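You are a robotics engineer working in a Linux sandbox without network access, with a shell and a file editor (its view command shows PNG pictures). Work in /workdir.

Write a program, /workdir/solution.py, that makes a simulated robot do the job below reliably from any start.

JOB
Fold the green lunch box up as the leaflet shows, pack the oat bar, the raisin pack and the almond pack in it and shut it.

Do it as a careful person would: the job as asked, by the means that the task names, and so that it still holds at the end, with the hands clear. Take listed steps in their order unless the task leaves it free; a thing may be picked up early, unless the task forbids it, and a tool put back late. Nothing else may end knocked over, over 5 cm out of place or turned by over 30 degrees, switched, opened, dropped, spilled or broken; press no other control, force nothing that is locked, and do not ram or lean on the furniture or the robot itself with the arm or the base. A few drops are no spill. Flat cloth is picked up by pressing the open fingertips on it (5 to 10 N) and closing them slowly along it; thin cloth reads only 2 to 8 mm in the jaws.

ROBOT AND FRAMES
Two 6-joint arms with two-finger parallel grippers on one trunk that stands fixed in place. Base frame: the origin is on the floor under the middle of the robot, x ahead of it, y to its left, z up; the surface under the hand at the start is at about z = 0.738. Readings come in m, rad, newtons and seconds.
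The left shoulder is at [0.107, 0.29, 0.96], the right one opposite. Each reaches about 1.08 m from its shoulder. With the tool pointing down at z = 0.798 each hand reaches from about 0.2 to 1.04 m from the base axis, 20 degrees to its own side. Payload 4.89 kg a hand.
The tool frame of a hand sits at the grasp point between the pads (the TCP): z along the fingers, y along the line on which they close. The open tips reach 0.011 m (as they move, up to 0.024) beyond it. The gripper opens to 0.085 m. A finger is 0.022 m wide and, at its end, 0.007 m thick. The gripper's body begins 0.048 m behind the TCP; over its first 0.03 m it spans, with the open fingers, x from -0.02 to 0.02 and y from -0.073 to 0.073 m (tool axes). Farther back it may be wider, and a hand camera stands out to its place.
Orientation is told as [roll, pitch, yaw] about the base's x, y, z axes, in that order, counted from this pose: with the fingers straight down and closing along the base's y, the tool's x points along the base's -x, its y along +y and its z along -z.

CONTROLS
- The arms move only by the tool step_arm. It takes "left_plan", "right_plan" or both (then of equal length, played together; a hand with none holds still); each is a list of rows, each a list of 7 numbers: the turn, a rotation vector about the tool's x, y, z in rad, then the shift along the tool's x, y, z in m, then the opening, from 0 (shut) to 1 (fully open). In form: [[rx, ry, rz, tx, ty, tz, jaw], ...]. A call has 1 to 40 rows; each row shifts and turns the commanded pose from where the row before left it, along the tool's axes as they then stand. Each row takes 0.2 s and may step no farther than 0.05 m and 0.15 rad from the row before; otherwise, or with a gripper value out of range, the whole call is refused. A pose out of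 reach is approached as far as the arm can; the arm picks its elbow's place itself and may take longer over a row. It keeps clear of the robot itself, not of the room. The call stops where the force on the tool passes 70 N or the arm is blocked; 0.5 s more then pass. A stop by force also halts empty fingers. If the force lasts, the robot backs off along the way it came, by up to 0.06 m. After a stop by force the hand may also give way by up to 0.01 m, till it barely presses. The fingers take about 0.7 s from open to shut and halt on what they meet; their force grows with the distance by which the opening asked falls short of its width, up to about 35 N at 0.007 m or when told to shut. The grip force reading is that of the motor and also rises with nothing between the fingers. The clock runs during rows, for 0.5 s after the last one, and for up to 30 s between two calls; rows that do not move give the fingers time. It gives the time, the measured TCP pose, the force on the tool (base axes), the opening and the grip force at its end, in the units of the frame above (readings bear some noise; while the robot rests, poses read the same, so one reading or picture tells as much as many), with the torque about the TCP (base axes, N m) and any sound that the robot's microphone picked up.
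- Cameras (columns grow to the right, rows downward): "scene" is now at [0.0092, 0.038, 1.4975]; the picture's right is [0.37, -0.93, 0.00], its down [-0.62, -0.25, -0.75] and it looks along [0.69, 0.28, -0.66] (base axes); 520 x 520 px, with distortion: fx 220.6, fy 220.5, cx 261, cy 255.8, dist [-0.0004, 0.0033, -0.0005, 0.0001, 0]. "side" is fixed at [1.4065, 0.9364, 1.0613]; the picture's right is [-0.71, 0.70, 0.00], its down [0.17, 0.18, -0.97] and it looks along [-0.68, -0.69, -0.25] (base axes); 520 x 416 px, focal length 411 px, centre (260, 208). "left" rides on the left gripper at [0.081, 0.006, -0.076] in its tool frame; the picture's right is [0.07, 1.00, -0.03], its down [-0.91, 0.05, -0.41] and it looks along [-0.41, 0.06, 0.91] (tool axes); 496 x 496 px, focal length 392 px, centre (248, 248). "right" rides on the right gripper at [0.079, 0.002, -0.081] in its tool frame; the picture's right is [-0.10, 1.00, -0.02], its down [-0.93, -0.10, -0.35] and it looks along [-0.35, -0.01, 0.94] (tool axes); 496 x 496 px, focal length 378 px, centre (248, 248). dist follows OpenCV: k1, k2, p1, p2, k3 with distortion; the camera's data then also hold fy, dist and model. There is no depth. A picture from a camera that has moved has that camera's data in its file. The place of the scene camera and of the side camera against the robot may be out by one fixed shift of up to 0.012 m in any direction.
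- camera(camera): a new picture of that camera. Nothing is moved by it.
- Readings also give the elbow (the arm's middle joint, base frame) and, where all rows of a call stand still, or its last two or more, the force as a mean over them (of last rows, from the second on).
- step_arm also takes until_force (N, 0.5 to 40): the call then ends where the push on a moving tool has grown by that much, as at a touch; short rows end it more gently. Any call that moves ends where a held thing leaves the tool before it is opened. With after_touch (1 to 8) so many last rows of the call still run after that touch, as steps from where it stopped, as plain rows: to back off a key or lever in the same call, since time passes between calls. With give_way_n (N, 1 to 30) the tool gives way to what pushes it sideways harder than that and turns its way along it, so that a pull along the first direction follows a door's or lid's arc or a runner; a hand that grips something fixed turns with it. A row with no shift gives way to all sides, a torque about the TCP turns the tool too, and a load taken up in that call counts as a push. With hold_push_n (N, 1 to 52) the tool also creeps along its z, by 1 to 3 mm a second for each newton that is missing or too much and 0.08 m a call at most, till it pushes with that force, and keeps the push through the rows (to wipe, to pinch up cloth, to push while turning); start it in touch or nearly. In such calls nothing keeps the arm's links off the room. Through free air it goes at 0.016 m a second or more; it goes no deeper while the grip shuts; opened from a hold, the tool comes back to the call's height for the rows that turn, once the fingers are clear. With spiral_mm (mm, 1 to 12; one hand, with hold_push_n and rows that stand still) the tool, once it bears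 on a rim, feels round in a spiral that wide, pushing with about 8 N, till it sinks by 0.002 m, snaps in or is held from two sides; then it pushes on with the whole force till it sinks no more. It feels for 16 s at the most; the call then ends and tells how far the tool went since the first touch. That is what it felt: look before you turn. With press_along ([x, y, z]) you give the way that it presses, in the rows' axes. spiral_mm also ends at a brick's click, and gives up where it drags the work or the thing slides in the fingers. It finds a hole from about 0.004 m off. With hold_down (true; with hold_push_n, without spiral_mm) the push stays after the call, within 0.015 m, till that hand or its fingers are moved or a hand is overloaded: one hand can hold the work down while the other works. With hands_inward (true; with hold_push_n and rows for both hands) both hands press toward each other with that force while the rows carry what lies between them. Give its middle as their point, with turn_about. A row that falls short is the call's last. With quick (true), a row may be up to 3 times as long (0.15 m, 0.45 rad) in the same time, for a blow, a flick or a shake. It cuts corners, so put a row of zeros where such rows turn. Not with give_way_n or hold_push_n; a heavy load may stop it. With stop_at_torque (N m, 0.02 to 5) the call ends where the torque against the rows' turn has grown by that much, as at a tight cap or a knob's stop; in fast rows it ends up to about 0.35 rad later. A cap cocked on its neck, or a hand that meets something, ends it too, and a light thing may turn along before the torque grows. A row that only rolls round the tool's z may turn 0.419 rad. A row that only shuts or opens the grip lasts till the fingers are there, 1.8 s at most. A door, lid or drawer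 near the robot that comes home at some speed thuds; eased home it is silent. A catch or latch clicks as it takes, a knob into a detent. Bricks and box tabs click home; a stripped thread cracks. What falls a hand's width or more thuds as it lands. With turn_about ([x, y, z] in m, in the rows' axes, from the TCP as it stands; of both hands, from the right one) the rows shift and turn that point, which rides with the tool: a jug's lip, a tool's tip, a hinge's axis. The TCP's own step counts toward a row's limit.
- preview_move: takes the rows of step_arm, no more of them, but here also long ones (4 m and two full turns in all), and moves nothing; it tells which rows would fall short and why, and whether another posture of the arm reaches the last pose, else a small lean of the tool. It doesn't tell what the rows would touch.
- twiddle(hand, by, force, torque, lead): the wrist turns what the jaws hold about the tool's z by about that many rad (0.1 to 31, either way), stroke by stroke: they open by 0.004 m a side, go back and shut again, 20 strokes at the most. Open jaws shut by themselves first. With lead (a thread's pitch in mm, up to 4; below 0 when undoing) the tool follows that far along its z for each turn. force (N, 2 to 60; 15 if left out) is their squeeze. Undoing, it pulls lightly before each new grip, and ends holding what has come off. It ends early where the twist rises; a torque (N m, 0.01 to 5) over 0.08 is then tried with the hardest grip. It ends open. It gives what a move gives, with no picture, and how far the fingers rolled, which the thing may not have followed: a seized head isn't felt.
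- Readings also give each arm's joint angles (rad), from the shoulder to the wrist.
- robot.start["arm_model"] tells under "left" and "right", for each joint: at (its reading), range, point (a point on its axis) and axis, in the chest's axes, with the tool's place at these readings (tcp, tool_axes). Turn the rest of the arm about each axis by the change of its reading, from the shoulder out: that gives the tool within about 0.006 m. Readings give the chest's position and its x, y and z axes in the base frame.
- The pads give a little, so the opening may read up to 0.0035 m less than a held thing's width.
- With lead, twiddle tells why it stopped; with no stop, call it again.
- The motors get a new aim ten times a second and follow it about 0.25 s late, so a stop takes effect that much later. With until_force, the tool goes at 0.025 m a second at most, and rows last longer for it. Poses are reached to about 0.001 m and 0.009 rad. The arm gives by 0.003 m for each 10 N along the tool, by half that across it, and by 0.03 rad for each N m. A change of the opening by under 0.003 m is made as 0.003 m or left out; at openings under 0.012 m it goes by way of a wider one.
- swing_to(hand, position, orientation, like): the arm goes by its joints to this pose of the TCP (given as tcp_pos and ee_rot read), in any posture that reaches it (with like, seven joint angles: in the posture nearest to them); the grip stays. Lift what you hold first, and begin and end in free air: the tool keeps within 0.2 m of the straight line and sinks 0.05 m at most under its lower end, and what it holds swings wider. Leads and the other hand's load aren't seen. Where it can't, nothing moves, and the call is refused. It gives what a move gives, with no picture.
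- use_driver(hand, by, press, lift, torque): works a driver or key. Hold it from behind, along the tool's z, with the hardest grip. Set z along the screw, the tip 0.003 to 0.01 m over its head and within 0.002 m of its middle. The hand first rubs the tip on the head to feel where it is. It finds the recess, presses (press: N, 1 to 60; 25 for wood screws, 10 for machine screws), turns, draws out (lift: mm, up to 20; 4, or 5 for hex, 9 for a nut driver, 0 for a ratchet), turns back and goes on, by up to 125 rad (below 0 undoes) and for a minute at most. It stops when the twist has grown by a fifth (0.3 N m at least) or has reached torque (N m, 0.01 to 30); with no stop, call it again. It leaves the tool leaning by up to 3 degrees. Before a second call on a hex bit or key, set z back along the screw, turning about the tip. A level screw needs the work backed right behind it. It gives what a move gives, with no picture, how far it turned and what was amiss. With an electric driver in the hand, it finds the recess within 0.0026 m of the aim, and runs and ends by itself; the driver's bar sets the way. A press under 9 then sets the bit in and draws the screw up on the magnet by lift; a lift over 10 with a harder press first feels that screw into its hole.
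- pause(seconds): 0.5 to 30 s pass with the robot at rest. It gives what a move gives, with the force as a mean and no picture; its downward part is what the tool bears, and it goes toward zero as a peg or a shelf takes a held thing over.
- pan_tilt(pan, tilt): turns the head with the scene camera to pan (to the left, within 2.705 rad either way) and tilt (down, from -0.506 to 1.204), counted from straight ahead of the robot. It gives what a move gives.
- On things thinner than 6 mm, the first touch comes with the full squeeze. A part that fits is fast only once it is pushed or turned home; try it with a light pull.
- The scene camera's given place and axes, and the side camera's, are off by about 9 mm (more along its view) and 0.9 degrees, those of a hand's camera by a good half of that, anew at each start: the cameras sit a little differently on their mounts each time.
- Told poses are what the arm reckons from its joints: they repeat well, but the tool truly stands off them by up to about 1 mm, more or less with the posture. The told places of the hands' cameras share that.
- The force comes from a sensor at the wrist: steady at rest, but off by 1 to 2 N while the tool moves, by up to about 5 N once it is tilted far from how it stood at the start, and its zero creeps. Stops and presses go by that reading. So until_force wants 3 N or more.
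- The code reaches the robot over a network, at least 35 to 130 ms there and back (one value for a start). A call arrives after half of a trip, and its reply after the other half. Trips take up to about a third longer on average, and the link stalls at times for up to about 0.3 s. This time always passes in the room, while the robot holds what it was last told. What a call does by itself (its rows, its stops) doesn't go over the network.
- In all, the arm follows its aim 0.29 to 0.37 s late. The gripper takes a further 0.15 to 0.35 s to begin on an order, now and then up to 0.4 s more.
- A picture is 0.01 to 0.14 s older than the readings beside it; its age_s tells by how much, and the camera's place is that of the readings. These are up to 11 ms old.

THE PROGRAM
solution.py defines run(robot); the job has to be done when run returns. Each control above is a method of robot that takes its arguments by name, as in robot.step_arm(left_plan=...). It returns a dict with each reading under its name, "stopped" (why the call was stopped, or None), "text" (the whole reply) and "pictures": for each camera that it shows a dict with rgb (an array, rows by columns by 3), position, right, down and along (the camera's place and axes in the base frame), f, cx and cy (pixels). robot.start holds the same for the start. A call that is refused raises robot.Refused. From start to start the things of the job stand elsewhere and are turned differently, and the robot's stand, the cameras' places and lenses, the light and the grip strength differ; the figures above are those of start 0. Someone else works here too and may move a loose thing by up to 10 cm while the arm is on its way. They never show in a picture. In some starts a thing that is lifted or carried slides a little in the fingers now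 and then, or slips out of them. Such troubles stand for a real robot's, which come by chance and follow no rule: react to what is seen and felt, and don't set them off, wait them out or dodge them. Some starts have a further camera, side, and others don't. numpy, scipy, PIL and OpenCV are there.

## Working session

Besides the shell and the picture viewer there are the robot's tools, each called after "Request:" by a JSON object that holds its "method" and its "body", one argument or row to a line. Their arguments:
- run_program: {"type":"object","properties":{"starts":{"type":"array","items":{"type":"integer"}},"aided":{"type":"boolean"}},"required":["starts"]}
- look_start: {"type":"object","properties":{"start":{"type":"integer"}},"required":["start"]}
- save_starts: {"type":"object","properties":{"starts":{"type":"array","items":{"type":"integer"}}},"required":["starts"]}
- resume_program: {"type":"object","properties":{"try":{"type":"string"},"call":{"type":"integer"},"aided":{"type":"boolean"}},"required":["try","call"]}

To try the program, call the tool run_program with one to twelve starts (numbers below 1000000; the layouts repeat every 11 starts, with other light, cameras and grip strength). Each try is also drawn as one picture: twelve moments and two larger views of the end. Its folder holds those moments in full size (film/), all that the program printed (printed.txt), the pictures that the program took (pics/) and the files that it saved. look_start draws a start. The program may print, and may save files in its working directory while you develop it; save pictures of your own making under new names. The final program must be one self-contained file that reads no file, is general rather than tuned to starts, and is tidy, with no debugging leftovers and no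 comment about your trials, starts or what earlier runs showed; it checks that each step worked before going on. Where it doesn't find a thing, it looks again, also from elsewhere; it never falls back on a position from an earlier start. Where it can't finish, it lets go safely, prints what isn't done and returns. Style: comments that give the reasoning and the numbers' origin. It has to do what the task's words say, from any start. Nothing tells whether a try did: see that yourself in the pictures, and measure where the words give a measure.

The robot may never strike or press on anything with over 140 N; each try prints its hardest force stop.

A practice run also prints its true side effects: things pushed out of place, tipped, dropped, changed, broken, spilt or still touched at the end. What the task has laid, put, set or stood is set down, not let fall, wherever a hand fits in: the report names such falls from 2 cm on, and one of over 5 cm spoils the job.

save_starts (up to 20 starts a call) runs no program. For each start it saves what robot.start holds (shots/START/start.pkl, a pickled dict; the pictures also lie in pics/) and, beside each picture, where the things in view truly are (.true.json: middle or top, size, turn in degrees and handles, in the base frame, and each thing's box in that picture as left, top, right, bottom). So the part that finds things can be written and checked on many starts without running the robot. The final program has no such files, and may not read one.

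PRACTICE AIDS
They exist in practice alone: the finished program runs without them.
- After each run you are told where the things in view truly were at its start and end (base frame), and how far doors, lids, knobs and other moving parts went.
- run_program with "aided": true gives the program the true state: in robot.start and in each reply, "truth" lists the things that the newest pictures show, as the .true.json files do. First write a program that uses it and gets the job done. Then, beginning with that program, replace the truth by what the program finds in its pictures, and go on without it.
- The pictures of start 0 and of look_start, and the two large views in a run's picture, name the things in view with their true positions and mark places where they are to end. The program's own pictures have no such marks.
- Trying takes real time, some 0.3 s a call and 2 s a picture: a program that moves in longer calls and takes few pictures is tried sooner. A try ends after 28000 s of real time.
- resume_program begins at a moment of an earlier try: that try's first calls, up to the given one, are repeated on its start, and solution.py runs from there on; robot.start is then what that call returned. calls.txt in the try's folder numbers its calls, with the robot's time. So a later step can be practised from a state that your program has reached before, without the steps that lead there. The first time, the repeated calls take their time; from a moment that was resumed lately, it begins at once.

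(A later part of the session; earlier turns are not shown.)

```bash
cd /workdir && cat src/50_strokes.py src/60_room.py
```

```text
# ---------------------------------------------------------------- the folding strokes, in the box frame
#
# A crease keeps about half of the angle that it is bent to, and up to 60 % if it is held there for half a minute.
# So a panel that is to stand at 90 degrees is bent to 155 degrees or more. A stroke is a list of poses, in which
# a number stands for so many seconds of holding still.

Edge = namedtuple("Edge", "crease out camera length bite lean", defaults=[0] * 3)          # lean: of the hand, letting go
Hold = namedtuple("Hold", "pose force preload")
OVER_BOX = 270          # at this height a hand passes over the upright lid and flap


def lookout(hand, number=0):
    """Poses from which a hand sees the box: from its side, from the front corner, and two more from other
    distances and turns, which tell a camera's shift from its tilt."""
    return tip(*np.multiply([((104, 92, 337), (0.07, 0.2, 1), (1, 0, 0)),
                             ((133, -90, 350), (0.3, -0.1, 1), (1, -2, 0)),
                             ((120, 68, 433), (0.28, 0.34, 1), (0, -1, 0)),
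                             ((142, 25, 158), (0.08, 0.16, 1), (0, -1, 0))][number], [hand, 1, 1]), OPEN)


def flap_edge(hand):
    return Edge((20 * hand, 213.6), Y, hand * X, 49.4, 8, 10)          # leaning farther would cost reach


def front_edge(hand):
    return Edge((24 * hand, -54), -Y, hand * X, 54.4, 8, 20)          # just beside the thumb notch


def side_edge(hand):
    return Edge((149.3 * hand, 0), hand * X, -Y, 57.2, 6, 20)          # the rim's two short creases bend as one


def pad(edge, radius, angle, lean, jaw=60):
    """The end of the outer finger's pad under a panel that stands at this angle, so far from its crease."""
    point = np.r_[edge.crease, CARD / 2] + radius * tilt(edge.out, 90 - angle) + CARD / 2 * tilt(edge.out, 180 - angle)
    return tip(point, tilt(edge.out, lean), edge.camera, jaw, finger=edge.out)


def lift_stroke(edge):
    """No finger gets under flat card. So the pad presses on the cut edge (2 N for each mm of bite), takes it up
    by friction, which has to carry 5 N, and lets it down gently, since a snap would undo the crease."""
    up = span((0, edge.bite, 5), (30, edge.bite - 0.6, 15), (62, 4.4, 20), by=4)
    down = span((55, 3, 20), (27, 3, edge.lean), by=7) + [(27, -6, edge.lean)]
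    return [pad(edge, edge.length - bite, angle, lean) for angle, bite, lean in up + down]


def sweep(edge, jaw, *keys, by=5):
    """Carry a panel round on the pad, overlapping it by 12 mm. Keys: angle, radius of its edge, lean of the hand."""
    return [pad(edge, radius, angle, lean, jaw).back(-12) if angle < 90 - lean
            else pad(edge, radius - 12, angle, lean, jaw) for angle, radius, lean in span(*keys, by=by)]


def poke(panel, point, angles, up, camera=-Y):
    """The shut fingertips laid against a point of a panel's outer face."""
    frame = folded(angles)[panel]
    outward = -frame.R[:, 2]
    ends = np.array([(x, side * y, z) for x in (-11, 11) for side in (-1, 1) for y, z in ((7, 0), (13, -5))])
    stand_off = np.max(-ends @ axes(-np.array(up), camera).T @ outward)
    return tip(frame([*point, 0]) + stand_off * outward, up, camera)


def back_stroke(hand):
    """Flap, lid and back wall go over together, as only the flap has a free edge. The back wall's crease has the
    longest lever, so it takes nearly all of the bend, as long as the pad doesn't push along the card."""
    edge = Edge((20 * hand, 54), Y, hand * X)
    over = sweep(edge, 68, (5, 213, 10), (5.5, 204, 10), (20, 202, 10), (25, 201, 12), (45, 201, 20), (60, 200, 20),
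                 (120, 196, 0), (142, 196, 0), by=3)
    return over + sweep(edge, 68, (142, 196, 0), (120, 196, 0), (60, 196, 20), by=4)


def push_stroke(hand, start, seconds):
    """Push on the back wall itself, coming in from the side under the lid, which leans over it."""
    def at(angle):
        up = (0.4 * hand, np.interp(angle, [55, 90, 150], [1.2, 0.75, 0]), 1)
        return poke(("wall", BACK), (35 * hand, 94), {("wall", BACK): angle}, up, (hand, 0.6, 0))

    way = [tip([210 * hand, 40, 136], Z, hand * X), at(start).moved([140 * hand, 15, 15]), at(start).moved(15 * Y)]
    push = [at(angle) for angle in span(start, 156, by=5)]
    return way + push + [seconds] + (way + push)[::-1]


def front_stroke(hand, start):
    edge = Edge((35 * hand, -54), -Y, hand * X)
    over = sweep(edge, 42, (start, 61, 20), (start, 53, 20), (60, 53, 20), (156, 53, 30))
    return over + [30] + sweep(edge, 42, (156, 53, 30), (60, 53, 20))


def ear_stroke(hand, end):
    """Fold an ear flat onto its wall and let it spring back at once, which leaves it square. At the back the hand
    leans far out to pass under the lid's wing."""
    leans = np.array({BACK: [(-25, 1.15, 0.45), (0, 1.15, 0.4), (45, 1.1, -0.1), (90, 0.7, -0.4), (130, 0.4, -0.5),
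                             (180, 0.3, -0.5)],
                      FRONT: [(0, 0.3, -0.6), (45, 0.45, -0.45), (90, 0.5, -0.2), (180, 0.35, 0)]}[end]).T

    def at(angle):
        up = (hand * np.interp(angle, leans[0], leans[1]), np.interp(angle, leans[0], leans[2]), 1)
        return poke(("ear", hand, end), (124.6 * hand, 69 * end), {("wall", end): 80, ("ear", hand, end): angle}, up)

    push = [at(angle) for angle in span(-22, 185, 75, by=7)]
    return [push[0].back(50).moved(30 * Z), push[0].back(30)] + push + [push[-1].back(80)]


def side_stroke(hand):
    """Stand a side up against the ears; it sinks back to about 40 degrees."""
    edge = Edge((90.7 * hand, 0), hand * X, -Y)
    return (sweep(edge, 51, (9, 122, 20), (10, 112, 20), (40, 105, 20), (50, 105, 20))
            + sweep(edge, 21, (50, 105, 20), (60, 105, 20), (104, 105, 26), (50, 105, 20), (50, 120, 20)))


def draw_stroke(hand, start):
    """A crease stays anywhere within 10 degrees of its set, and folding the ears leaves the back wall leaning out.
    A fingertip that bears on the top edge of its ear (2 mm of give, 4 N) draws it upright."""
    def at(angle):
        point = folded({("wall", BACK): angle, ("ear", hand, BACK): 90})["ear", hand, BACK]([110 * hand, 106, CARD / 2])
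        return tip([*point[:2], max(point[2] - 2, 50.5)], tilt(-Y, 28), edge=11)

    drag = [at(angle) for angle in span(start, 100, by=4)]
    return [drag[0].back(50), drag[0].moved(8 * Z)] + drag[:1] * 2 + drag + [drag[-1].back(80)]


def iron_stroke(hand):
    """Of the rim's two creases, the one that gave first would take all of the bend. So the side is pushed upright
    and over the ears, and the fingertips' ends then bear on the ridge (14 mm of give, 28 N), which breaks the other."""
    def at(x, z):
        return tip([hand * x, -20, z], (0.27 * hand, -0.2, 1), hand * X, edge=-11)

    return ([at(*key) for key in span((190, 115), (190, 80), (84, 80), by=12)]
            + [at(*key) for key in span((84, 80), (72, 70), (70, 64), (68, 50), by=3)] + [0.5, at(70, 66), at(80, 130)])


def roll_stroke(hand):
    """The outer finger brings the side upright, the inner one swings the inner wall down into the box, and the two
    squeeze the walls together. The tabs scrape over the floor, so they squeeze at the very bottom, where they have
    the most lever. Keys: x and z of the outer pad's end, the hand's outward lean, the jaws."""
    def at(x, z, lean, jaw):
        up = tilt(hand * X, lean) - 0.27 * Y
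        return tip([hand * x, -5, z], up, jaw=jaw, finger=hand * X)

    keys = span((205, 110, 35, 46), (205, 42, 35, 46), (130, 42, 35, 46), by=15)
    keys += span((120, 42, 35, 46), (92.5, 46, 35, 46), (93, 48, 0, 46), by=5)
    keys += span((93, 48, 0, 46), (93, 28, 0, 43), (93, 16, 0, 37), (92.5, 8, 0, 34), (92.2, 8, 0, 13), by=3)
    return [at(*key) for key in keys] + [at(87.5, 8, 0, 0)] * 4 + [1] + [at(102, 8, 0, 30)] * 4 + [at(102, 90, 0, 30)]


def seat_stroke(hand):
    return [tip([86.5 * hand, -10, height], tilt(-Y, 12), edge=11) for height in [90] * 3 + span(66, 52, by=2)]


def wing_stroke(hand, seconds):
    """Fold a wing flat onto the lid, which gives a little. It has to stay at 87 degrees or more, or it would land
    on the side wall's rim when the lid shuts."""
    def at(angle):
        up = (hand * np.interp(angle, [45, 150], [1, 0.55]), np.interp(angle, [0, 60, 150], [0.5, -0.2, -0.6]), 1)
        lid = np.interp(angle, [0, 60, 150, 175], [7, 12, -2, -10])
        return poke(("wing", hand), (115.8 * hand, 164), {("wall", BACK): 90, "lid": lid, ("wing", hand): angle}, up)

    out, home = ([at(angle) for angle in span(*ends, by=7)] for ends in ((-35, 175), (175, 55)))
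    return [out[0].back(40)] + out + [seconds] + home + [home[-1].back(70)]


def on_lid(lid, distance):
    """A point on the middle line of the lid's outside, so far from the flap's crease."""
    return folded({("wall", BACK): 90, "lid": lid})["lid"]([0, 213.6 - distance, 0])


def on_flap(lid, flap, distance):
    return folded({("wall", BACK): 90, "lid": lid, "flap": flap})["flap"]([0, 213.6 + distance, 0])


def flap_stroke(hand, lid, flap):
    """A push on the upright flap's face would only bend the lid. So the fingertip drags the flap forward till its
    edge slides under the tip, and presses that edge down in line with the lid's crease; then it goes on with the
    face, as far as the wings let it (117 degrees)."""
    def at(point, lean=0, edge=0):
        return tip(point + 25 * hand * X, tilt(-Y, lean), edge=edge)

    if flap < 40:
        behind = on_lid(lid, 0)[1] + 22
        stroke = [at(point) for point in span((0, behind, 240), (0, behind, 185), (0, -25, 185), by=15)]
        stroke += [at(on_flap(*key[:2], 49.4) - CARD / 2 * Z, key[2])
                   for key in span((24, 24, 0), (19, 36, 12), (12, 52, 18), (4, 75, 18), (0, 100, 18), by=5)]
    else:
        stroke = [at(on_flap(*key, 38), 18, -11) for key in span((lid, 20), (0, 100), by=5)]
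    return (stroke + [at(on_flap(0, angle, 38), 18, -11) for angle in (108, 113, 118)] + [3]
            + [at(on_flap(0, angle, 38), lean, -11) for angle, lean in span((118, 18), (45, 0), by=8)])


def open_stroke(angles, change):
    """Push the flap's edge back to where this change of the angles puts it, to make room for a hand over the box."""
    near, far = (folded(folds)["flap"]([0, 263, 0]) for folds in (angles, {**angles, **change}))
    return [tip([0, y, min(near[2], far[2]) - 20], tilt(-Y, 10)) for y in span(near[1] - 30, far[1] - 11, near[1] - 10, by=8)]


def tuck_stroke(hand, lid):
    """The rear finger brings the lid half way down. The front finger then bends the flap in to 112 degrees, since
    it clears the front wall only from 103 on, and both carry on till it is inside. The rear finger ends the job."""
    def rear(point, lean, jaw=50):
        return tip(point, tilt(-Y, lean), hand * X, jaw, finger=Y)

    def both(angle, flap, distance):
        front = on_flap(angle, flap, distance)
        line = np.linspace(on_lid(angle, 5), on_lid(angle, 90), 400)
        point = line[np.argmin(abs(np.linalg.norm(line - front, axis=1) - 50))]
        return rear(point, np.degrees(np.arctan2(point[2] - front[2], point[1] - front[1])))

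    first = min(lid - 13, 15)
    push = [rear(on_lid(angle, distance), lean, OPEN)
            for angle, distance, lean in span((first, 12, 0), (15, 25, 0), (45, 25, -22), by=4)]
    return (push + [rear(on_lid(45, 25), -22, jaw) for jaw in (78, 71, 64, 57, 50, 50, 50)] + [0.5]
            + [both(*key) for key in span((45, 45, 28), (52, 112, 36), by=7)]
            + [both(*key) for key in span((52, 112, 36), (64, 112, 32), (74, 106, 22), by=1.5)]
            + [rear([0, y, z], lean) for y, z, lean in span((0, 72, 10), (-25, 72, 8), (-28, 58, 5), by=4)])


def bear(point, toward, lean, force, preload=(0, 0, 0)):
    """Shut fingertips bearing on flat card. The preload (N) works against the push that the other hand will give."""
    pose = tip([*point, CARD], tilt([*toward, 0], lean))
    return Hold(pose.moved(Z * (np.abs(pose.R[2, :2]) @ [11, 6] + 1)), force, np.array(preload))


def lid_hold(hand):
    return bear((25 * hand, 140), (hand, -0.27), 25, 35, 6 * Y)


def side_hold(hand):
    return bear((112 * hand, -22), (hand, -0.18), 50, 25)          # leaning well out of the lid's way


def floor_hold(hand):
    return bear((25 * hand, 10), (hand, -0.36), 28, 35, -6 * Y)


def middle_hold(hand):
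    return bear((20 * hand, 5), (hand, -1.4), 16, 30, -3 * hand * X)          # steep, to fit between the ears


def rim_hold(hand):
    """Open fingers on the outer edge of a side wall: the one place that the closing lid leaves free."""
    return Hold(tip([92.1 * hand, 0, 58.8], tilt(hand * X, 25), hand * X, 68, edge=-4), 22, np.zeros(3))


def front_pinch(hand):
    """Take the front wall between the fingers, wherever it leans, and set it upright."""
    keys = [(-66, 70, 42), (-66, 28, 42), (-60, 28, 25), (-54, 28, 13)] + [(-54, 28, 0)] * 3
    return [tip([52 * hand, y, z], tilt(hand * X, 7), hand * X, jaw) for y, z, jaw in keys]


def side_pinch(hand):
    grip = [tip([87.5 * hand, -26, 40], tilt(-Y, 30), jaw=jaw) for jaw in (30, 4, 4, 4, 4)]
    return [grip[0].back(30)] + grip


# ---------------------------------------------------------------- reach and room

def distinct(stroke):
    """A stroke's poses, but only one of those that lie within some 25 mm and 10 degrees of each other."""
    poses = {(*np.round(pose.p / 25), *np.round(6 * pose.R[:, 2])): pose for pose in stroke if isinstance(pose, Frame)}
    return list(poses.values())


class Room:
    """Tells by how many mm a pose is within an arm's reach, and clear of the robot and of what stands around.
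    Poses may come as arrays of places p and axes R."""
    # From arm_model: TCP to wrist, wrist link, offset of wrist and upper arm from the forearm's plane, the two long links.
    HAND, LINK, OFFSET, UPPER, FORE = 242, 100, 134, 425, 392
    # An arm is taken as balls: fingertips, knuckles, camera and flange; three for the wrist, three on the forearm,
    # three across the elbow and five on the upper arm.
    ON_HAND = np.array([(0, 0, 10), (0, 0, -45), (80, 0, -80), (0, 0, -150)])
    RADII = np.array([25, 60, 35, 45, 55, 55, 55, 42, 42, 42, 60, 60, 85, 60, 55, 55, 55, 90])

    def __init__(self, start):
        self.shoulders = {hand: 1000 * np.add(start["chest position"], start["arm_model"][name]["point"][0])
                          for hand, name in HANDS.items()}
        self.table = None
        self.to_box = np.full(Table.SIZE[::-1], np.inf)          # the box counts too while snacks are fetched

    def posture(self, hand, p, R):
        """The balls' centres with the elbow up, and the reach to spare: the last 10 mm are left unused, as a straight
        arm follows badly, and within 165 of the shoulder or its column the wrist would meet its own arm."""
        shoulder, wrist = self.shoulders[hand], p - self.HAND * R[..., 2]
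        x, y, _ = np.moveaxis(wrist - shoulder, -1, 0)
        out = np.sqrt(np.maximum(x * x + y * y - self.OFFSET ** 2, 1))
        pan = np.arctan2(y, x) - hand * np.arctan2(self.OFFSET, out)
        across = np.stack([-np.sin(pan), np.cos(pan), 0 * pan], -1)
        link, inboard = np.cross(R[..., 2], across), hand * self.OFFSET * across
        second = wrist - self.LINK * link / np.linalg.norm(link, axis=-1, keepdims=True)
        end = second - inboard
        length = np.linalg.norm(end - shoulder, axis=-1, keepdims=True)
        onward = (length ** 2 + self.UPPER ** 2 - self.FORE ** 2) / (2 * length)
        up = np.sqrt(np.maximum(self.UPPER ** 2 - onward ** 2, 0))
        elbow = shoulder + (onward * (end - shoulder) + up * np.cross(end - shoulder, across)) / length
        balls = [p + R @ centre for centre in self.ON_HAND] + [wrist, second]
        balls += [end + part * (elbow - end) for part in (0, 0.25, 0.5, 0.75, 1)] + [elbow + 0.6 * inboard]
        balls += [elbow + 1.15 * inboard] + [elbow + inboard + part * (shoulder - elbow) for part in (0.2, 0.4, 0.6, 0.8, 1)]
        near = np.linalg.norm((end - shoulder).clip([-np.inf, -np.inf, 0]), axis=-1) - 165
        return np.stack(balls, -2), np.minimum(self.UPPER + self.FORE - 10 - length[..., 0], near)

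    def reach(self, hand, p, R):
        return self.posture(hand, p, R)[1]

    def spare(self, hand, p, R, other=None):
        """A thing on the table counts as 350 high; the arms' base plate, by preview_move, ends at x = 160 and z = 812.
        `other` has the balls of the other arm. Hand against hand is left out: the strokes are shaped for that."""
        balls, spare = self.posture(hand, p, R)
        beside = np.minimum(self.table.at(self.table.to_obstacle, balls), self.table.at(self.to_box, balls))
        to_things = np.hypot(beside, (balls[..., 2] - self.table.plane.p[2] - 350).clip(0))
        to_plate = np.hypot((balls[..., 0] - 160).clip(0), (balls[..., 2] - 812).clip(0))
        spare = np.minimum(spare, np.min(np.minimum(to_things, to_plate) - self.RADII, -1))
        for own, foreign in [] if other is None else [(balls, other), (other, balls)]:
            gaps = np.linalg.norm(own[..., :8, None, :] - foreign[..., None, 5:, :], axis=-1)
            spare = np.minimum(spare, np.min(gaps - self.RADII[:8, None] - self.RADII[5:], (-2, -1)))
        return spare

    def spare_at(self, places, hand, stroke, other=None):
        """The least spare room of a stroke at a thing, for each of these places of it; `other` is the other hand's pose."""
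        turns, spots = np.array([place.R for place in places]), np.array([place.p for place in places])
        balls = other and self.posture(-hand, spots + turns @ other.p, turns @ other.R)[0]
        return np.min([self.spare(hand, spots + turns @ pose.p, turns @ pose.R, balls) for pose in distinct(stroke)], 0)

    def spare_for(self, places, hand, work):
        """The same for a whole piece of work: the other hand comes down to its hold, then this one to its stroke."""
        stroke, hold = work(hand)
        ways = [[pose.above(height) for pose in ends for height in (0, 170, OVER_BOX)]
                for ends in ((hold, hold.back(50)), (stroke[0], stroke[-1]))]
        return np.minimum(self.spare_at(places, -hand, ways[0], lookout(hand)),
                          self.spare_at(places, hand, stroke + ways[1], hold))


# The pieces of work: a hand's stroke, and the pose in which the other hand holds the box meanwhile.

def flap_work(hand):
    return lift_stroke(flap_edge(hand)), lid_hold(-hand).pose


def back_work(hand):
    return back_stroke(hand), side_hold(-hand).pose


def push_work(hand):
    return push_stroke(hand, 58, 0), side_hold(-hand).pose


def front_work(hand):
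    return lift_stroke(front_edge(hand)) + front_stroke(hand, 20), floor_hold(-hand).pose


def ear_work(hand):
    return ear_stroke(hand, FRONT) + ear_stroke(hand, BACK), front_pinch(-hand)[-1]


def side_work(hand):
    return lift_stroke(side_edge(hand)) + side_stroke(hand), middle_hold(-hand).pose


def roll_work(hand):
    return iron_stroke(hand) + roll_stroke(hand), front_pinch(-hand)[-1]


def wing_work(hand):
    return wing_stroke(hand, 0), side_pinch(-hand)[-1]


def lid_work(hand):
    return flap_stroke(hand, 0, 25) + open_stroke({("wall", BACK): 90, "flap": 60}, {"lid": -50}), side_pinch(-hand)[-1]


def tuck_work(hand):
    return tuck_stroke(hand, -20), rim_hold(-hand).pose


def between(start, goal, part):
    """A place on the blank's way: it slides straight and turns evenly."""
    return Frame(start.p + part * (goal.p - start.p), turn(Z, part * (start.inverse() @ goal).yaw) @ start.R)


def footprint(place):
    return [place(corners(name)) for name in PANELS]


def passage(route, count=20):
    return [between(start, goal, part) for start, goal in zip(route, route[1:]) for part in np.linspace(0, 1, count)]


def rank_places(room):
    """Places to fold at, the best first, with their spare room. Both arms must get at their side of the box, so it is
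    to lie about squarely before the robot with the lid away, and to give way only as far as the room asks."""
    table, outline = room.table, np.vstack(footprint(Frame()))
    pressed = [(x, y, 0) for x in (-215, 215) for y in (-12, 12)] + [(x, y, 0) for x in (-35, 35) for y in (-118, 272)]
    places = [Frame([x, y, table.plane.p[2]], turn(Z, yaw))
              for x in range(420, 700, 12) for y in range(-348, 349, 12) for yaw in range(-135, -44, 5)]
    spares = np.array([min(table.at(table.to_edge, place(pressed)).min(), table.at(table.to_obstacle, place(outline)).min())
                       for place in places]) - 15
    places, spares = list(compress(places, spares > 0)), spares[spares > 0]
    for which, works in ((np.min, (ear_work, side_work, roll_work, wing_work)),          # these fall to both hands,
                         (np.max, (flap_work, back_work, push_work, front_work, lid_work, tuck_work))):          # these to either
        for work in works:
            if places:
                spares = np.minimum(spares, which([room.spare_for(places, hand, work) for hand in HANDS], 0))
                fit = spares > -20          # the map and the balls err by about that much on the safe side
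                places, spares = list(compress(places, fit)), spares[fit]
    cost = [0.04 * np.hypot(place.p[0] - 545, place.p[1]) + 0.3 * abs(place.yaw + 90) - min(spare, 35) - 2 * min(spare, 10)
            for place, spare in zip(places, spares)]
    return [(places[i], spares[i]) for i in np.argsort(cost)]


def choose_route(room, start):
    """The blank's way to the best place that it can be slid to, straight or with a bend, and the spare room there."""
    table, outline = room.table, np.vstack(footprint(Frame()))
    for leeway in (min(table.at(table.to_obstacle, start(outline)).min() - 5, 25), 5):
        for goal, spare in rank_places(room)[:100]:
            for bend in (0, 25, -25, 50, -50, 100, -100):
                via = between(start, goal, 0.5).moved(bend * unit(np.cross(Z, goal.p - start.p)))
                route = [start, via, goal] if bend else [start, goal]
                if (table.at(table.to_obstacle, [place(outline) for place in passage(route)]).min() >= leeway
                        and table.at(table.to_edge, via.p) > 80):
                    return route, spare
    raise Setback("the arms have no room round the blank anywhere")
```

```bash
cd /workdir && cat src/70_bench.py src/80_fold.py
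```

```text
# ---------------------------------------------------------------- moving about and looking

DOWN = np.diag([-1.0, 1, -1])          # fingers down, camera toward the robot
LEVEL = 370                            # the hands cross the table this high, above all that stands on it


def heading(pose):
    return Frame(R=pose.R @ DOWN).yaw


def crossing(hand, points):
    """How far these points lie over on the other arm's side."""
    return np.maximum(hand * np.asarray(points)[..., 1], 0)


class Bench:
    """The robot at its table, and what it knows of the things there."""

    def __init__(self, robot):
        self.arms = Arms(robot)
        self.eyes, self.room = Eyes(robot, self.arms), Room(robot.start)
        self.height = 738          # the task's figure, good to 10 mm, till the blank has been touched
        self.box, self.snacks = None, {}

    def within_reach(self, hand, pose):
        inward = unit((self.room.shoulders[hand] - pose.p) * [1, 1, 0])
        while self.room.reach(hand, pose.p, pose.R) < 5:
            pose = pose.moved(5 * inward)
        return pose

    def travel(self, hand, pose, level=LEVEL):
        """Up, across and down to a pose. The wrist can't turn all round, so wide turns go by the mean heading."""
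        start = self.arms.aim[hand]
        way = [end.above(self.height + level) for end in (start, pose)]
        if abs(heading(start) - heading(pose)) > 120:
            way.insert(1, Frame((way[0].p + way[1].p) / 2, turn(Z, (heading(start) + heading(pose)) / 2) @ DOWN))
        # The hand follows late and so cuts corners: each corner is given twice.
        self.arms.move(hand, [self.within_reach(hand, corner) for corner in way for _ in range(2)] + [pose] * 2, step=45)

    def hop(self, hand, pose):
        """Travel from one pose at the box to another, given in the box frame."""
        self.travel(hand, self.box.place @ pose, OVER_BOX)

    def make_way(self, hand, *points):
        """Send the other hand out, 350 mm to the side of the middle line and of where this one is or goes."""
        aside = 350 + crossing(hand, [self.arms.aim[hand].p, *points]).max()
        pose = Frame([420, hand * aside, self.height + LEVEL], DOWN, OPEN)
        if np.linalg.norm(self.arms.aim[-hand].p - pose.p) > 30:
            self.travel(-hand, pose)

    def travel_alone(self, hand, pose, *later):
        self.make_way(hand, pose.p, *later)
        self.travel(hand, pose)

    def shoot(self, hand, eye, target, camera=-X):
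        """A picture by one hand, while the other rests."""
        self.travel_alone(hand, self.within_reach(hand, self.eyes.pose(hand, eye, target, camera)))
        return self.eyes.view(hand)

    def survey(self, height=540):
        """Views of the whole table from above, some 120 mm apart, so that the wood looks alike in neighbours."""
        near = [(x, y, 120, 1) for x, y in ((400, 70), (480, 160), (390, 240), (470, 330))]
        far = [(x, y, 230, 1.4) for x, y in ((590, 300), (660, 200), (600, 100))]
        return [self.shoot(hand, (x, -hand * y, self.height + height), (x + ahead, -hand * y * outward, self.height))
                for hand in HANDS for x, y, ahead, outward in near + far]

    def lookout(self, hand, number=0):
        return self.within_reach(hand, self.box.place @ lookout(hand, number))

    def look(self, expected=None, calibrate=False):
        """Measure the box from four sides. `expected` has the angles that the last step should have left."""
        arms, views = self.arms, []
        for hand in sorted(HANDS, key=lambda hand: hand * self.box.place.inverse()(arms.aim[hand].p)[0]):
            if np.linalg.norm(arms.aim[hand].p - self.lookout(hand).p) > 20:          # the one farther across goes first
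                self.travel(hand, self.lookout(hand))
        for number in (3, 2, 1, 0) if calibrate else (1, 0):
            arms.move_together({hand: [self.lookout(hand, number)] * 2 for hand in HANDS}, step=45)
            views += [self.eyes.view(hand) for hand in HANDS]
        bent = [name for name, angle in self.box.angles.items() if angle]
        box, quality = fit_box(views, self.box, bent, expected, calibrate)
        if quality < 0.75:
            raise Setback("the box isn't where or how it should be")
        self.box = box

    def check_place(self, hand):
        box, _ = fit_box([self.eyes.view(hand)], self.box)
        shift = self.box.place.inverse() @ box.place
        if np.linalg.norm(shift.p) > 10 or abs(shift.yaw) > 4:
            raise Setback("the box has been moved")

    def arrive(self, hand, pose):
        """Travel to a pose at the box, and see on the way that nobody has moved the box since the last look."""
        self.hop(hand, pose.back(25).moved(60 * Z).opened(OPEN))
        self.check_place(hand)
        self.arms.move(hand, [self.box.place @ pose.back(25).moved(25 * Z)] * 4 + [self.box.place @ pose], step=20)


# ---------------------------------------------------------------- folding

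def spot_blank(bench):
    """Survey the table for the blank, if need be from two heights; gives the views."""
    for height in (540, 620):
        views = bench.survey(height)
        bench.box = Table(views, bench.height).find_blank()
        if bench.box:
            return views
    raise Setback("the blank is nowhere to be seen")


def sight_blank(bench, hand, *guesses):
    """Look for the flat blank near these places, else over the whole table."""
    middle = guesses[-1]([0, 60, 0])
    views = [bench.shoot(hand, middle + [x, -hand * y, 480], middle) for x, y in ((-200, 120), (-120, -30))]
    bench.box, quality = max((fit_box(views, Box(guess)) for guess in guesses), key=lambda fit: fit[1])
    if quality < 0.85:
        spot_blank(bench)


def feel_height(bench):
    """Touch the blank, which tells the table's height if the blank was still under the fingers."""
    for _ in range(3):
        place = bench.box.place
        probe = tip(place(CARD * Z), camera=-X, jaw=OPEN)
        hand = max(HANDS, key=lambda hand: bench.room.reach(hand, probe.p, probe.R))
        bench.travel_alone(hand, probe.back(30))
        touched = bench.arms.touch(hand, probe.back(-30))
        if touched:
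            place = place.moved((touched.p - probe.p) * Z)
            bench.height = place.p[2]
        sight_blank(bench, hand, place)
        if touched and np.linalg.norm(bench.box.place.p - place.p) < 40:
            return
    raise Setback("the table's height can't be felt")


def slide_blank(bench, goal, tolerance):
    """Drag the blank under open fingertips. It lags by a fifth of the way, so it goes in stages. It turns with the
    fingers only while it slides, by a degree in 8 mm at best: so they add small circles where the way is too short."""
    arms = bench.arms
    for attempt in range(12):
        place = bench.box.place
        rest = place.inverse() @ goal
        way, swing = np.linalg.norm(rest.p), abs(rest.yaw)
        if way + 4 * swing < tolerance + 2 * attempt:
            return
        share = 1.15 / np.ceil((way + 4 * swing) / 190)
        stage = [between(place, goal, part) for part in np.linspace(0, share, 36)]
        phases = np.linspace(0, 360 * np.ceil(max(0, 8 * swing - way) * share / 63), 36)
        grip = tip(CARD * Z, camera=-stage[18].R[0], jaw=OPEN)
        hand = max(HANDS, key=lambda hand: min(bench.room.spare_at(stage, hand, [grip]).min(), 40)
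                   - 0.05 * crossing(hand, stage[18].p))
        bench.travel_alone(hand, place @ grip.back(10), stage[-1].p)
        grip = grip.back(-8)          # the arm gives 0.5 mm a newton, and the drag wants 12 N or more
        with suppress(Setback):
            arms.move(hand, [place @ grip], step=5)
            arms.move(hand, [(step @ grip).moved(10 * (turn(Z, phase) @ X - X)) for step, phase in zip(stage, phases)])
        sight_blank(bench, hand, place, stage[29])
    raise Setback("the blank doesn't slide to its place")


@contextmanager
def other_hand_works(bench, hand):
    """This hand first sees that the box is held where it should be. However its work ends, it leaves the box
    before the holding hand does."""
    bench.check_place(hand)
    try:
        yield
    except Setback:
        bench.arms.move(hand, [bench.arms.aim[hand].back(70)], step=10)
        raise
    finally:
        bench.travel(hand, bench.lookout(hand), OVER_BOX)


@contextmanager
def holding(bench, hand, hold):
    """Press the box on the table. The arm gives sideways too as it presses, which would use up some of the
    friction, so the hand is then shifted (1 mm for 5 N) till only the preload is left of that force."""
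    arms, place = bench.arms, bench.box.place
    bench.arrive(hand, hold.pose.back(12))
    arms.move(hand, [place @ hold.pose], step=6)
    try:
        arms.press(hand, hold.force)
        sideways = arms.read(hand, "force") * [1, 1, 0] + place.R @ hold.preload
        arms.press(hand, hold.force, [arms.aim[hand].moved(sideways / 5)] * 3)
        with other_hand_works(bench, -hand):
            yield
    finally:
        arms.ease(hand)
        arms.move(hand, [arms.aim[hand].back(90)])


@contextmanager
def pinching(bench, hand, pinch):
    arms = bench.arms
    bench.arrive(hand, pinch[0])
    try:
        arms.move(hand, [bench.box.place @ pose for pose in pinch])
        with other_hand_works(bench, -hand):
            yield
    finally:
        arms.move(hand, [arms.aim[hand].opened(28)] * 4 + [arms.aim[hand].opened(28).back(90)])


def play(bench, hand, stroke, travel=True):
    """Do a stroke at the box as it was last seen."""
    if travel:
        bench.hop(hand, stroke[0])
    for moving, part in groupby(stroke, lambda item: isinstance(item, Frame)):
        if moving:
            bench.arms.move(hand, [bench.box.place @ pose for pose in part])
        else:
            bench.arms.wait(sum(part))


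def lift(bench, hand, edge):
    """The finger has to slide along the very table, or it would ride over the edge: so it feels for the table."""
    arms, place = bench.arms, bench.box.place
    beside = place @ pad(edge, edge.length + 8, 0, 5)
    bench.travel(hand, beside.moved(8 * Z), OVER_BOX)
    touched = arms.touch(hand, beside.moved(-6 * Z))
    if not touched:
        raise Setback("no table beside the card")
    down = (touched.p[2] - beside.p[2] - 1.3) * Z
    stroke = [pose.moved(down) for pose in lift_stroke(edge)]
    arms.move(hand, [beside.moved(down)] + [place @ stroke[0]] * 3, step=3)
    play(bench, hand, stroke, travel=False)


def step(bench, what, action, expected, done=None):
    """Act and look till the step is done: by default, till no panel is over 12 degrees short of its angle."""
    for attempt in range(5):
        if done() if done else all(bench.box.angles[name] > angle - 12 for name, angle in expected.items()):
            return
        if attempt < 4:
            try:
                action(attempt)
            except Setback as setback:
                print(f"{what}: {setback}")
            bench.look(expected)
    raise Setback(f"could not {what}")


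def handier(bench, work):
    return max(HANDS, key=lambda hand: bench.room.spare_for([bench.box.place], hand, work)[0])


def free_edge(bench, name):
    """Where the middle of a panel's free edge is, on its underside, in the box frame."""
    out = PANELS[name].out
    return folded(bench.box.angles)[name](out * np.max(corners(name) @ out))


def fold_long_walls(bench):
    back, front = ("wall", BACK), ("wall", FRONT)

    def lift_front(_):
        hand = handier(bench, front_work)
        with holding(bench, -hand, floor_hold(-hand)):
            lift(bench, hand, front_edge(hand))

    def bend_front(_):
        hand = handier(bench, front_work)
        with holding(bench, -hand, floor_hold(-hand)):
            play(bench, hand, front_stroke(hand, np.clip(bench.box.angles[front] - 8, 18, 50)))

    def lift_flap(_):
        hand = handier(bench, flap_work)
        with holding(bench, -hand, lid_hold(-hand)):
            lift(bench, hand, flap_edge(hand))

    def bend_back(_):
        hand = handier(bench, back_work)
        with holding(bench, -hand, side_hold(-hand)):
            play(bench, hand, back_stroke(hand))

    def push_back(attempt):
        hand = handier(bench, push_work)
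        with holding(bench, -hand, side_hold(-hand)):
            play(bench, hand, push_stroke(hand, min(60, bench.box.angles[back] - 4), 30 + 30 * attempt))

    def straighten_lid(attempt):
        hand = handier(bench, back_work)
        with holding(bench, -hand, side_hold(-hand)):
            play(bench, hand, open_stroke(bench.box.angles, {back: 60 - 5 * attempt, "lid": 0}))

    step(bench, "lift the front wall", lift_front, {front: 28}, lambda: free_edge(bench, front)[2] > 16)
    step(bench, "set the front wall upright", bend_front, {front: 86})
    step(bench, "lift the flap", lift_flap, {"flap": 25}, lambda: free_edge(bench, "flap")[2] > 14)
    step(bench, "bend the back wall up", bend_back, {back: 65, "lid": 5}, lambda: bench.box.angles[back] > 48)
    step(bench, "set the back wall upright", push_back, {back: 90})
    # Where the lid's crease has given too, the flap hangs over the floor, in the hands' way.
    step(bench, "straighten the lid", straighten_lid, {back: 70, "lid": 8}, lambda: free_edge(bench, "flap")[1] > 14)


def fold_ears(bench):
    for hand in HANDS:
        ears = {("ear", hand, end): 90 for end in (BACK, FRONT)}

        def open_ears():          # from 70 degrees on, the side wall pushes an ear the rest of the way
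            return [ear for ear in ears if bench.box.angles[ear] < 70]

        def bend(_):
            with pinching(bench, -hand, front_pinch(-hand)):
                for _, _, end in open_ears():
                    play(bench, hand, ear_stroke(hand, end))

        step(bench, f"fold the {HANDS[hand]} ears in", bend, ears, lambda: not open_ears())


def raise_sides(bench):
    for hand in HANDS:
        outer, rim, inner = ((part, hand) for part in ("outer", "rim", "inner"))

        def lift_side(_):
            with holding(bench, -hand, middle_hold(-hand)):
                lift(bench, hand, side_edge(hand))

        def bend(_):
            with holding(bench, -hand, middle_hold(-hand)):
                play(bench, hand, side_stroke(hand))

        step(bench, f"lift the {HANDS[hand]} side", lift_side, {rim: 7, inner: 17}, lambda: free_edge(bench, inner)[2] > 14)
        step(bench, f"raise the {HANDS[hand]} side", bend, {outer: 45}, lambda: bench.box.angles[outer] > 30)


def roll_sides(bench):
    arms = bench.arms
    for hand in HANDS:
        outer, rim, inner = ((part, hand) for part in ("outer", "rim", "inner"))
        home = arms.clicks + 2          # each of the two tabs clicks

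        def roll(_):
            angles = bench.box.angles
            with pinching(bench, -hand, front_pinch(-hand)):
                if angles["wall", BACK] < 83:
                    play(bench, hand, draw_stroke(hand, angles["wall", BACK]))
                if angles[rim] + angles[inner] < 40:
                    play(bench, hand, iron_stroke(hand))
                play(bench, hand, roll_stroke(hand))

        def seat(attempt):
            bench.arrive(hand, seat_stroke(hand)[0])
            play(bench, hand, seat_stroke(hand), travel=False)
            arms.press(hand, 30 + 4 * attempt)
            arms.ease(hand)

        square = dict.fromkeys((outer, rim, inner), 90)
        step(bench, f"roll the {HANDS[hand]} side in", roll, square, lambda: bench.box.angles[outer] > 80)
        step(bench, f"press the {HANDS[hand]} tabs home", seat, square, lambda: arms.clicks >= home)


def fold_lid(bench):
    for hand in HANDS:
        def bend_wing(attempt):
            with pinching(bench, -hand, side_pinch(-hand)):
                play(bench, hand, wing_stroke(hand, 1 + 8 * attempt))

        wing = ("wing", hand)
        step(bench, f"fold the {HANDS[hand]} wing", bend_wing, {wing: 95}, lambda: bench.box.angles[wing] > 89)

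    def bend_flap(_):
        hand = handier(bench, lid_work)
        with pinching(bench, -hand, side_pinch(-hand)):
            play(bench, hand, flap_stroke(hand, bench.box.angles["lid"], bench.box.angles["flap"]))

    def lean_back(attempt):
        hand = handier(bench, lid_work)
        with pinching(bench, -hand, side_pinch(-hand)):
            play(bench, hand, open_stroke(bench.box.angles, {"lid": -48 - 6 * attempt, "flap": 55}))

    step(bench, "fold the flap", bend_flap, {"flap": 62})
    step(bench, "lean the lid back", lean_back, {"lid": -18}, lambda: bench.box.angles["lid"] < -12)


def shut_lid(bench):
    def tuck(_):
        hand = handier(bench, tuck_work)
        with holding(bench, -hand, rim_hold(-hand)):
            play(bench, hand, tuck_stroke(hand, bench.box.angles["lid"]))
            bench.arms.move(hand, [bench.arms.aim[hand].moved(-5 * Z)] * 3, step=2)

    step(bench, "shut the lid", tuck, {"lid": 90, "flap": 90}, lambda: bench.box.angles["lid"] > 86)
```

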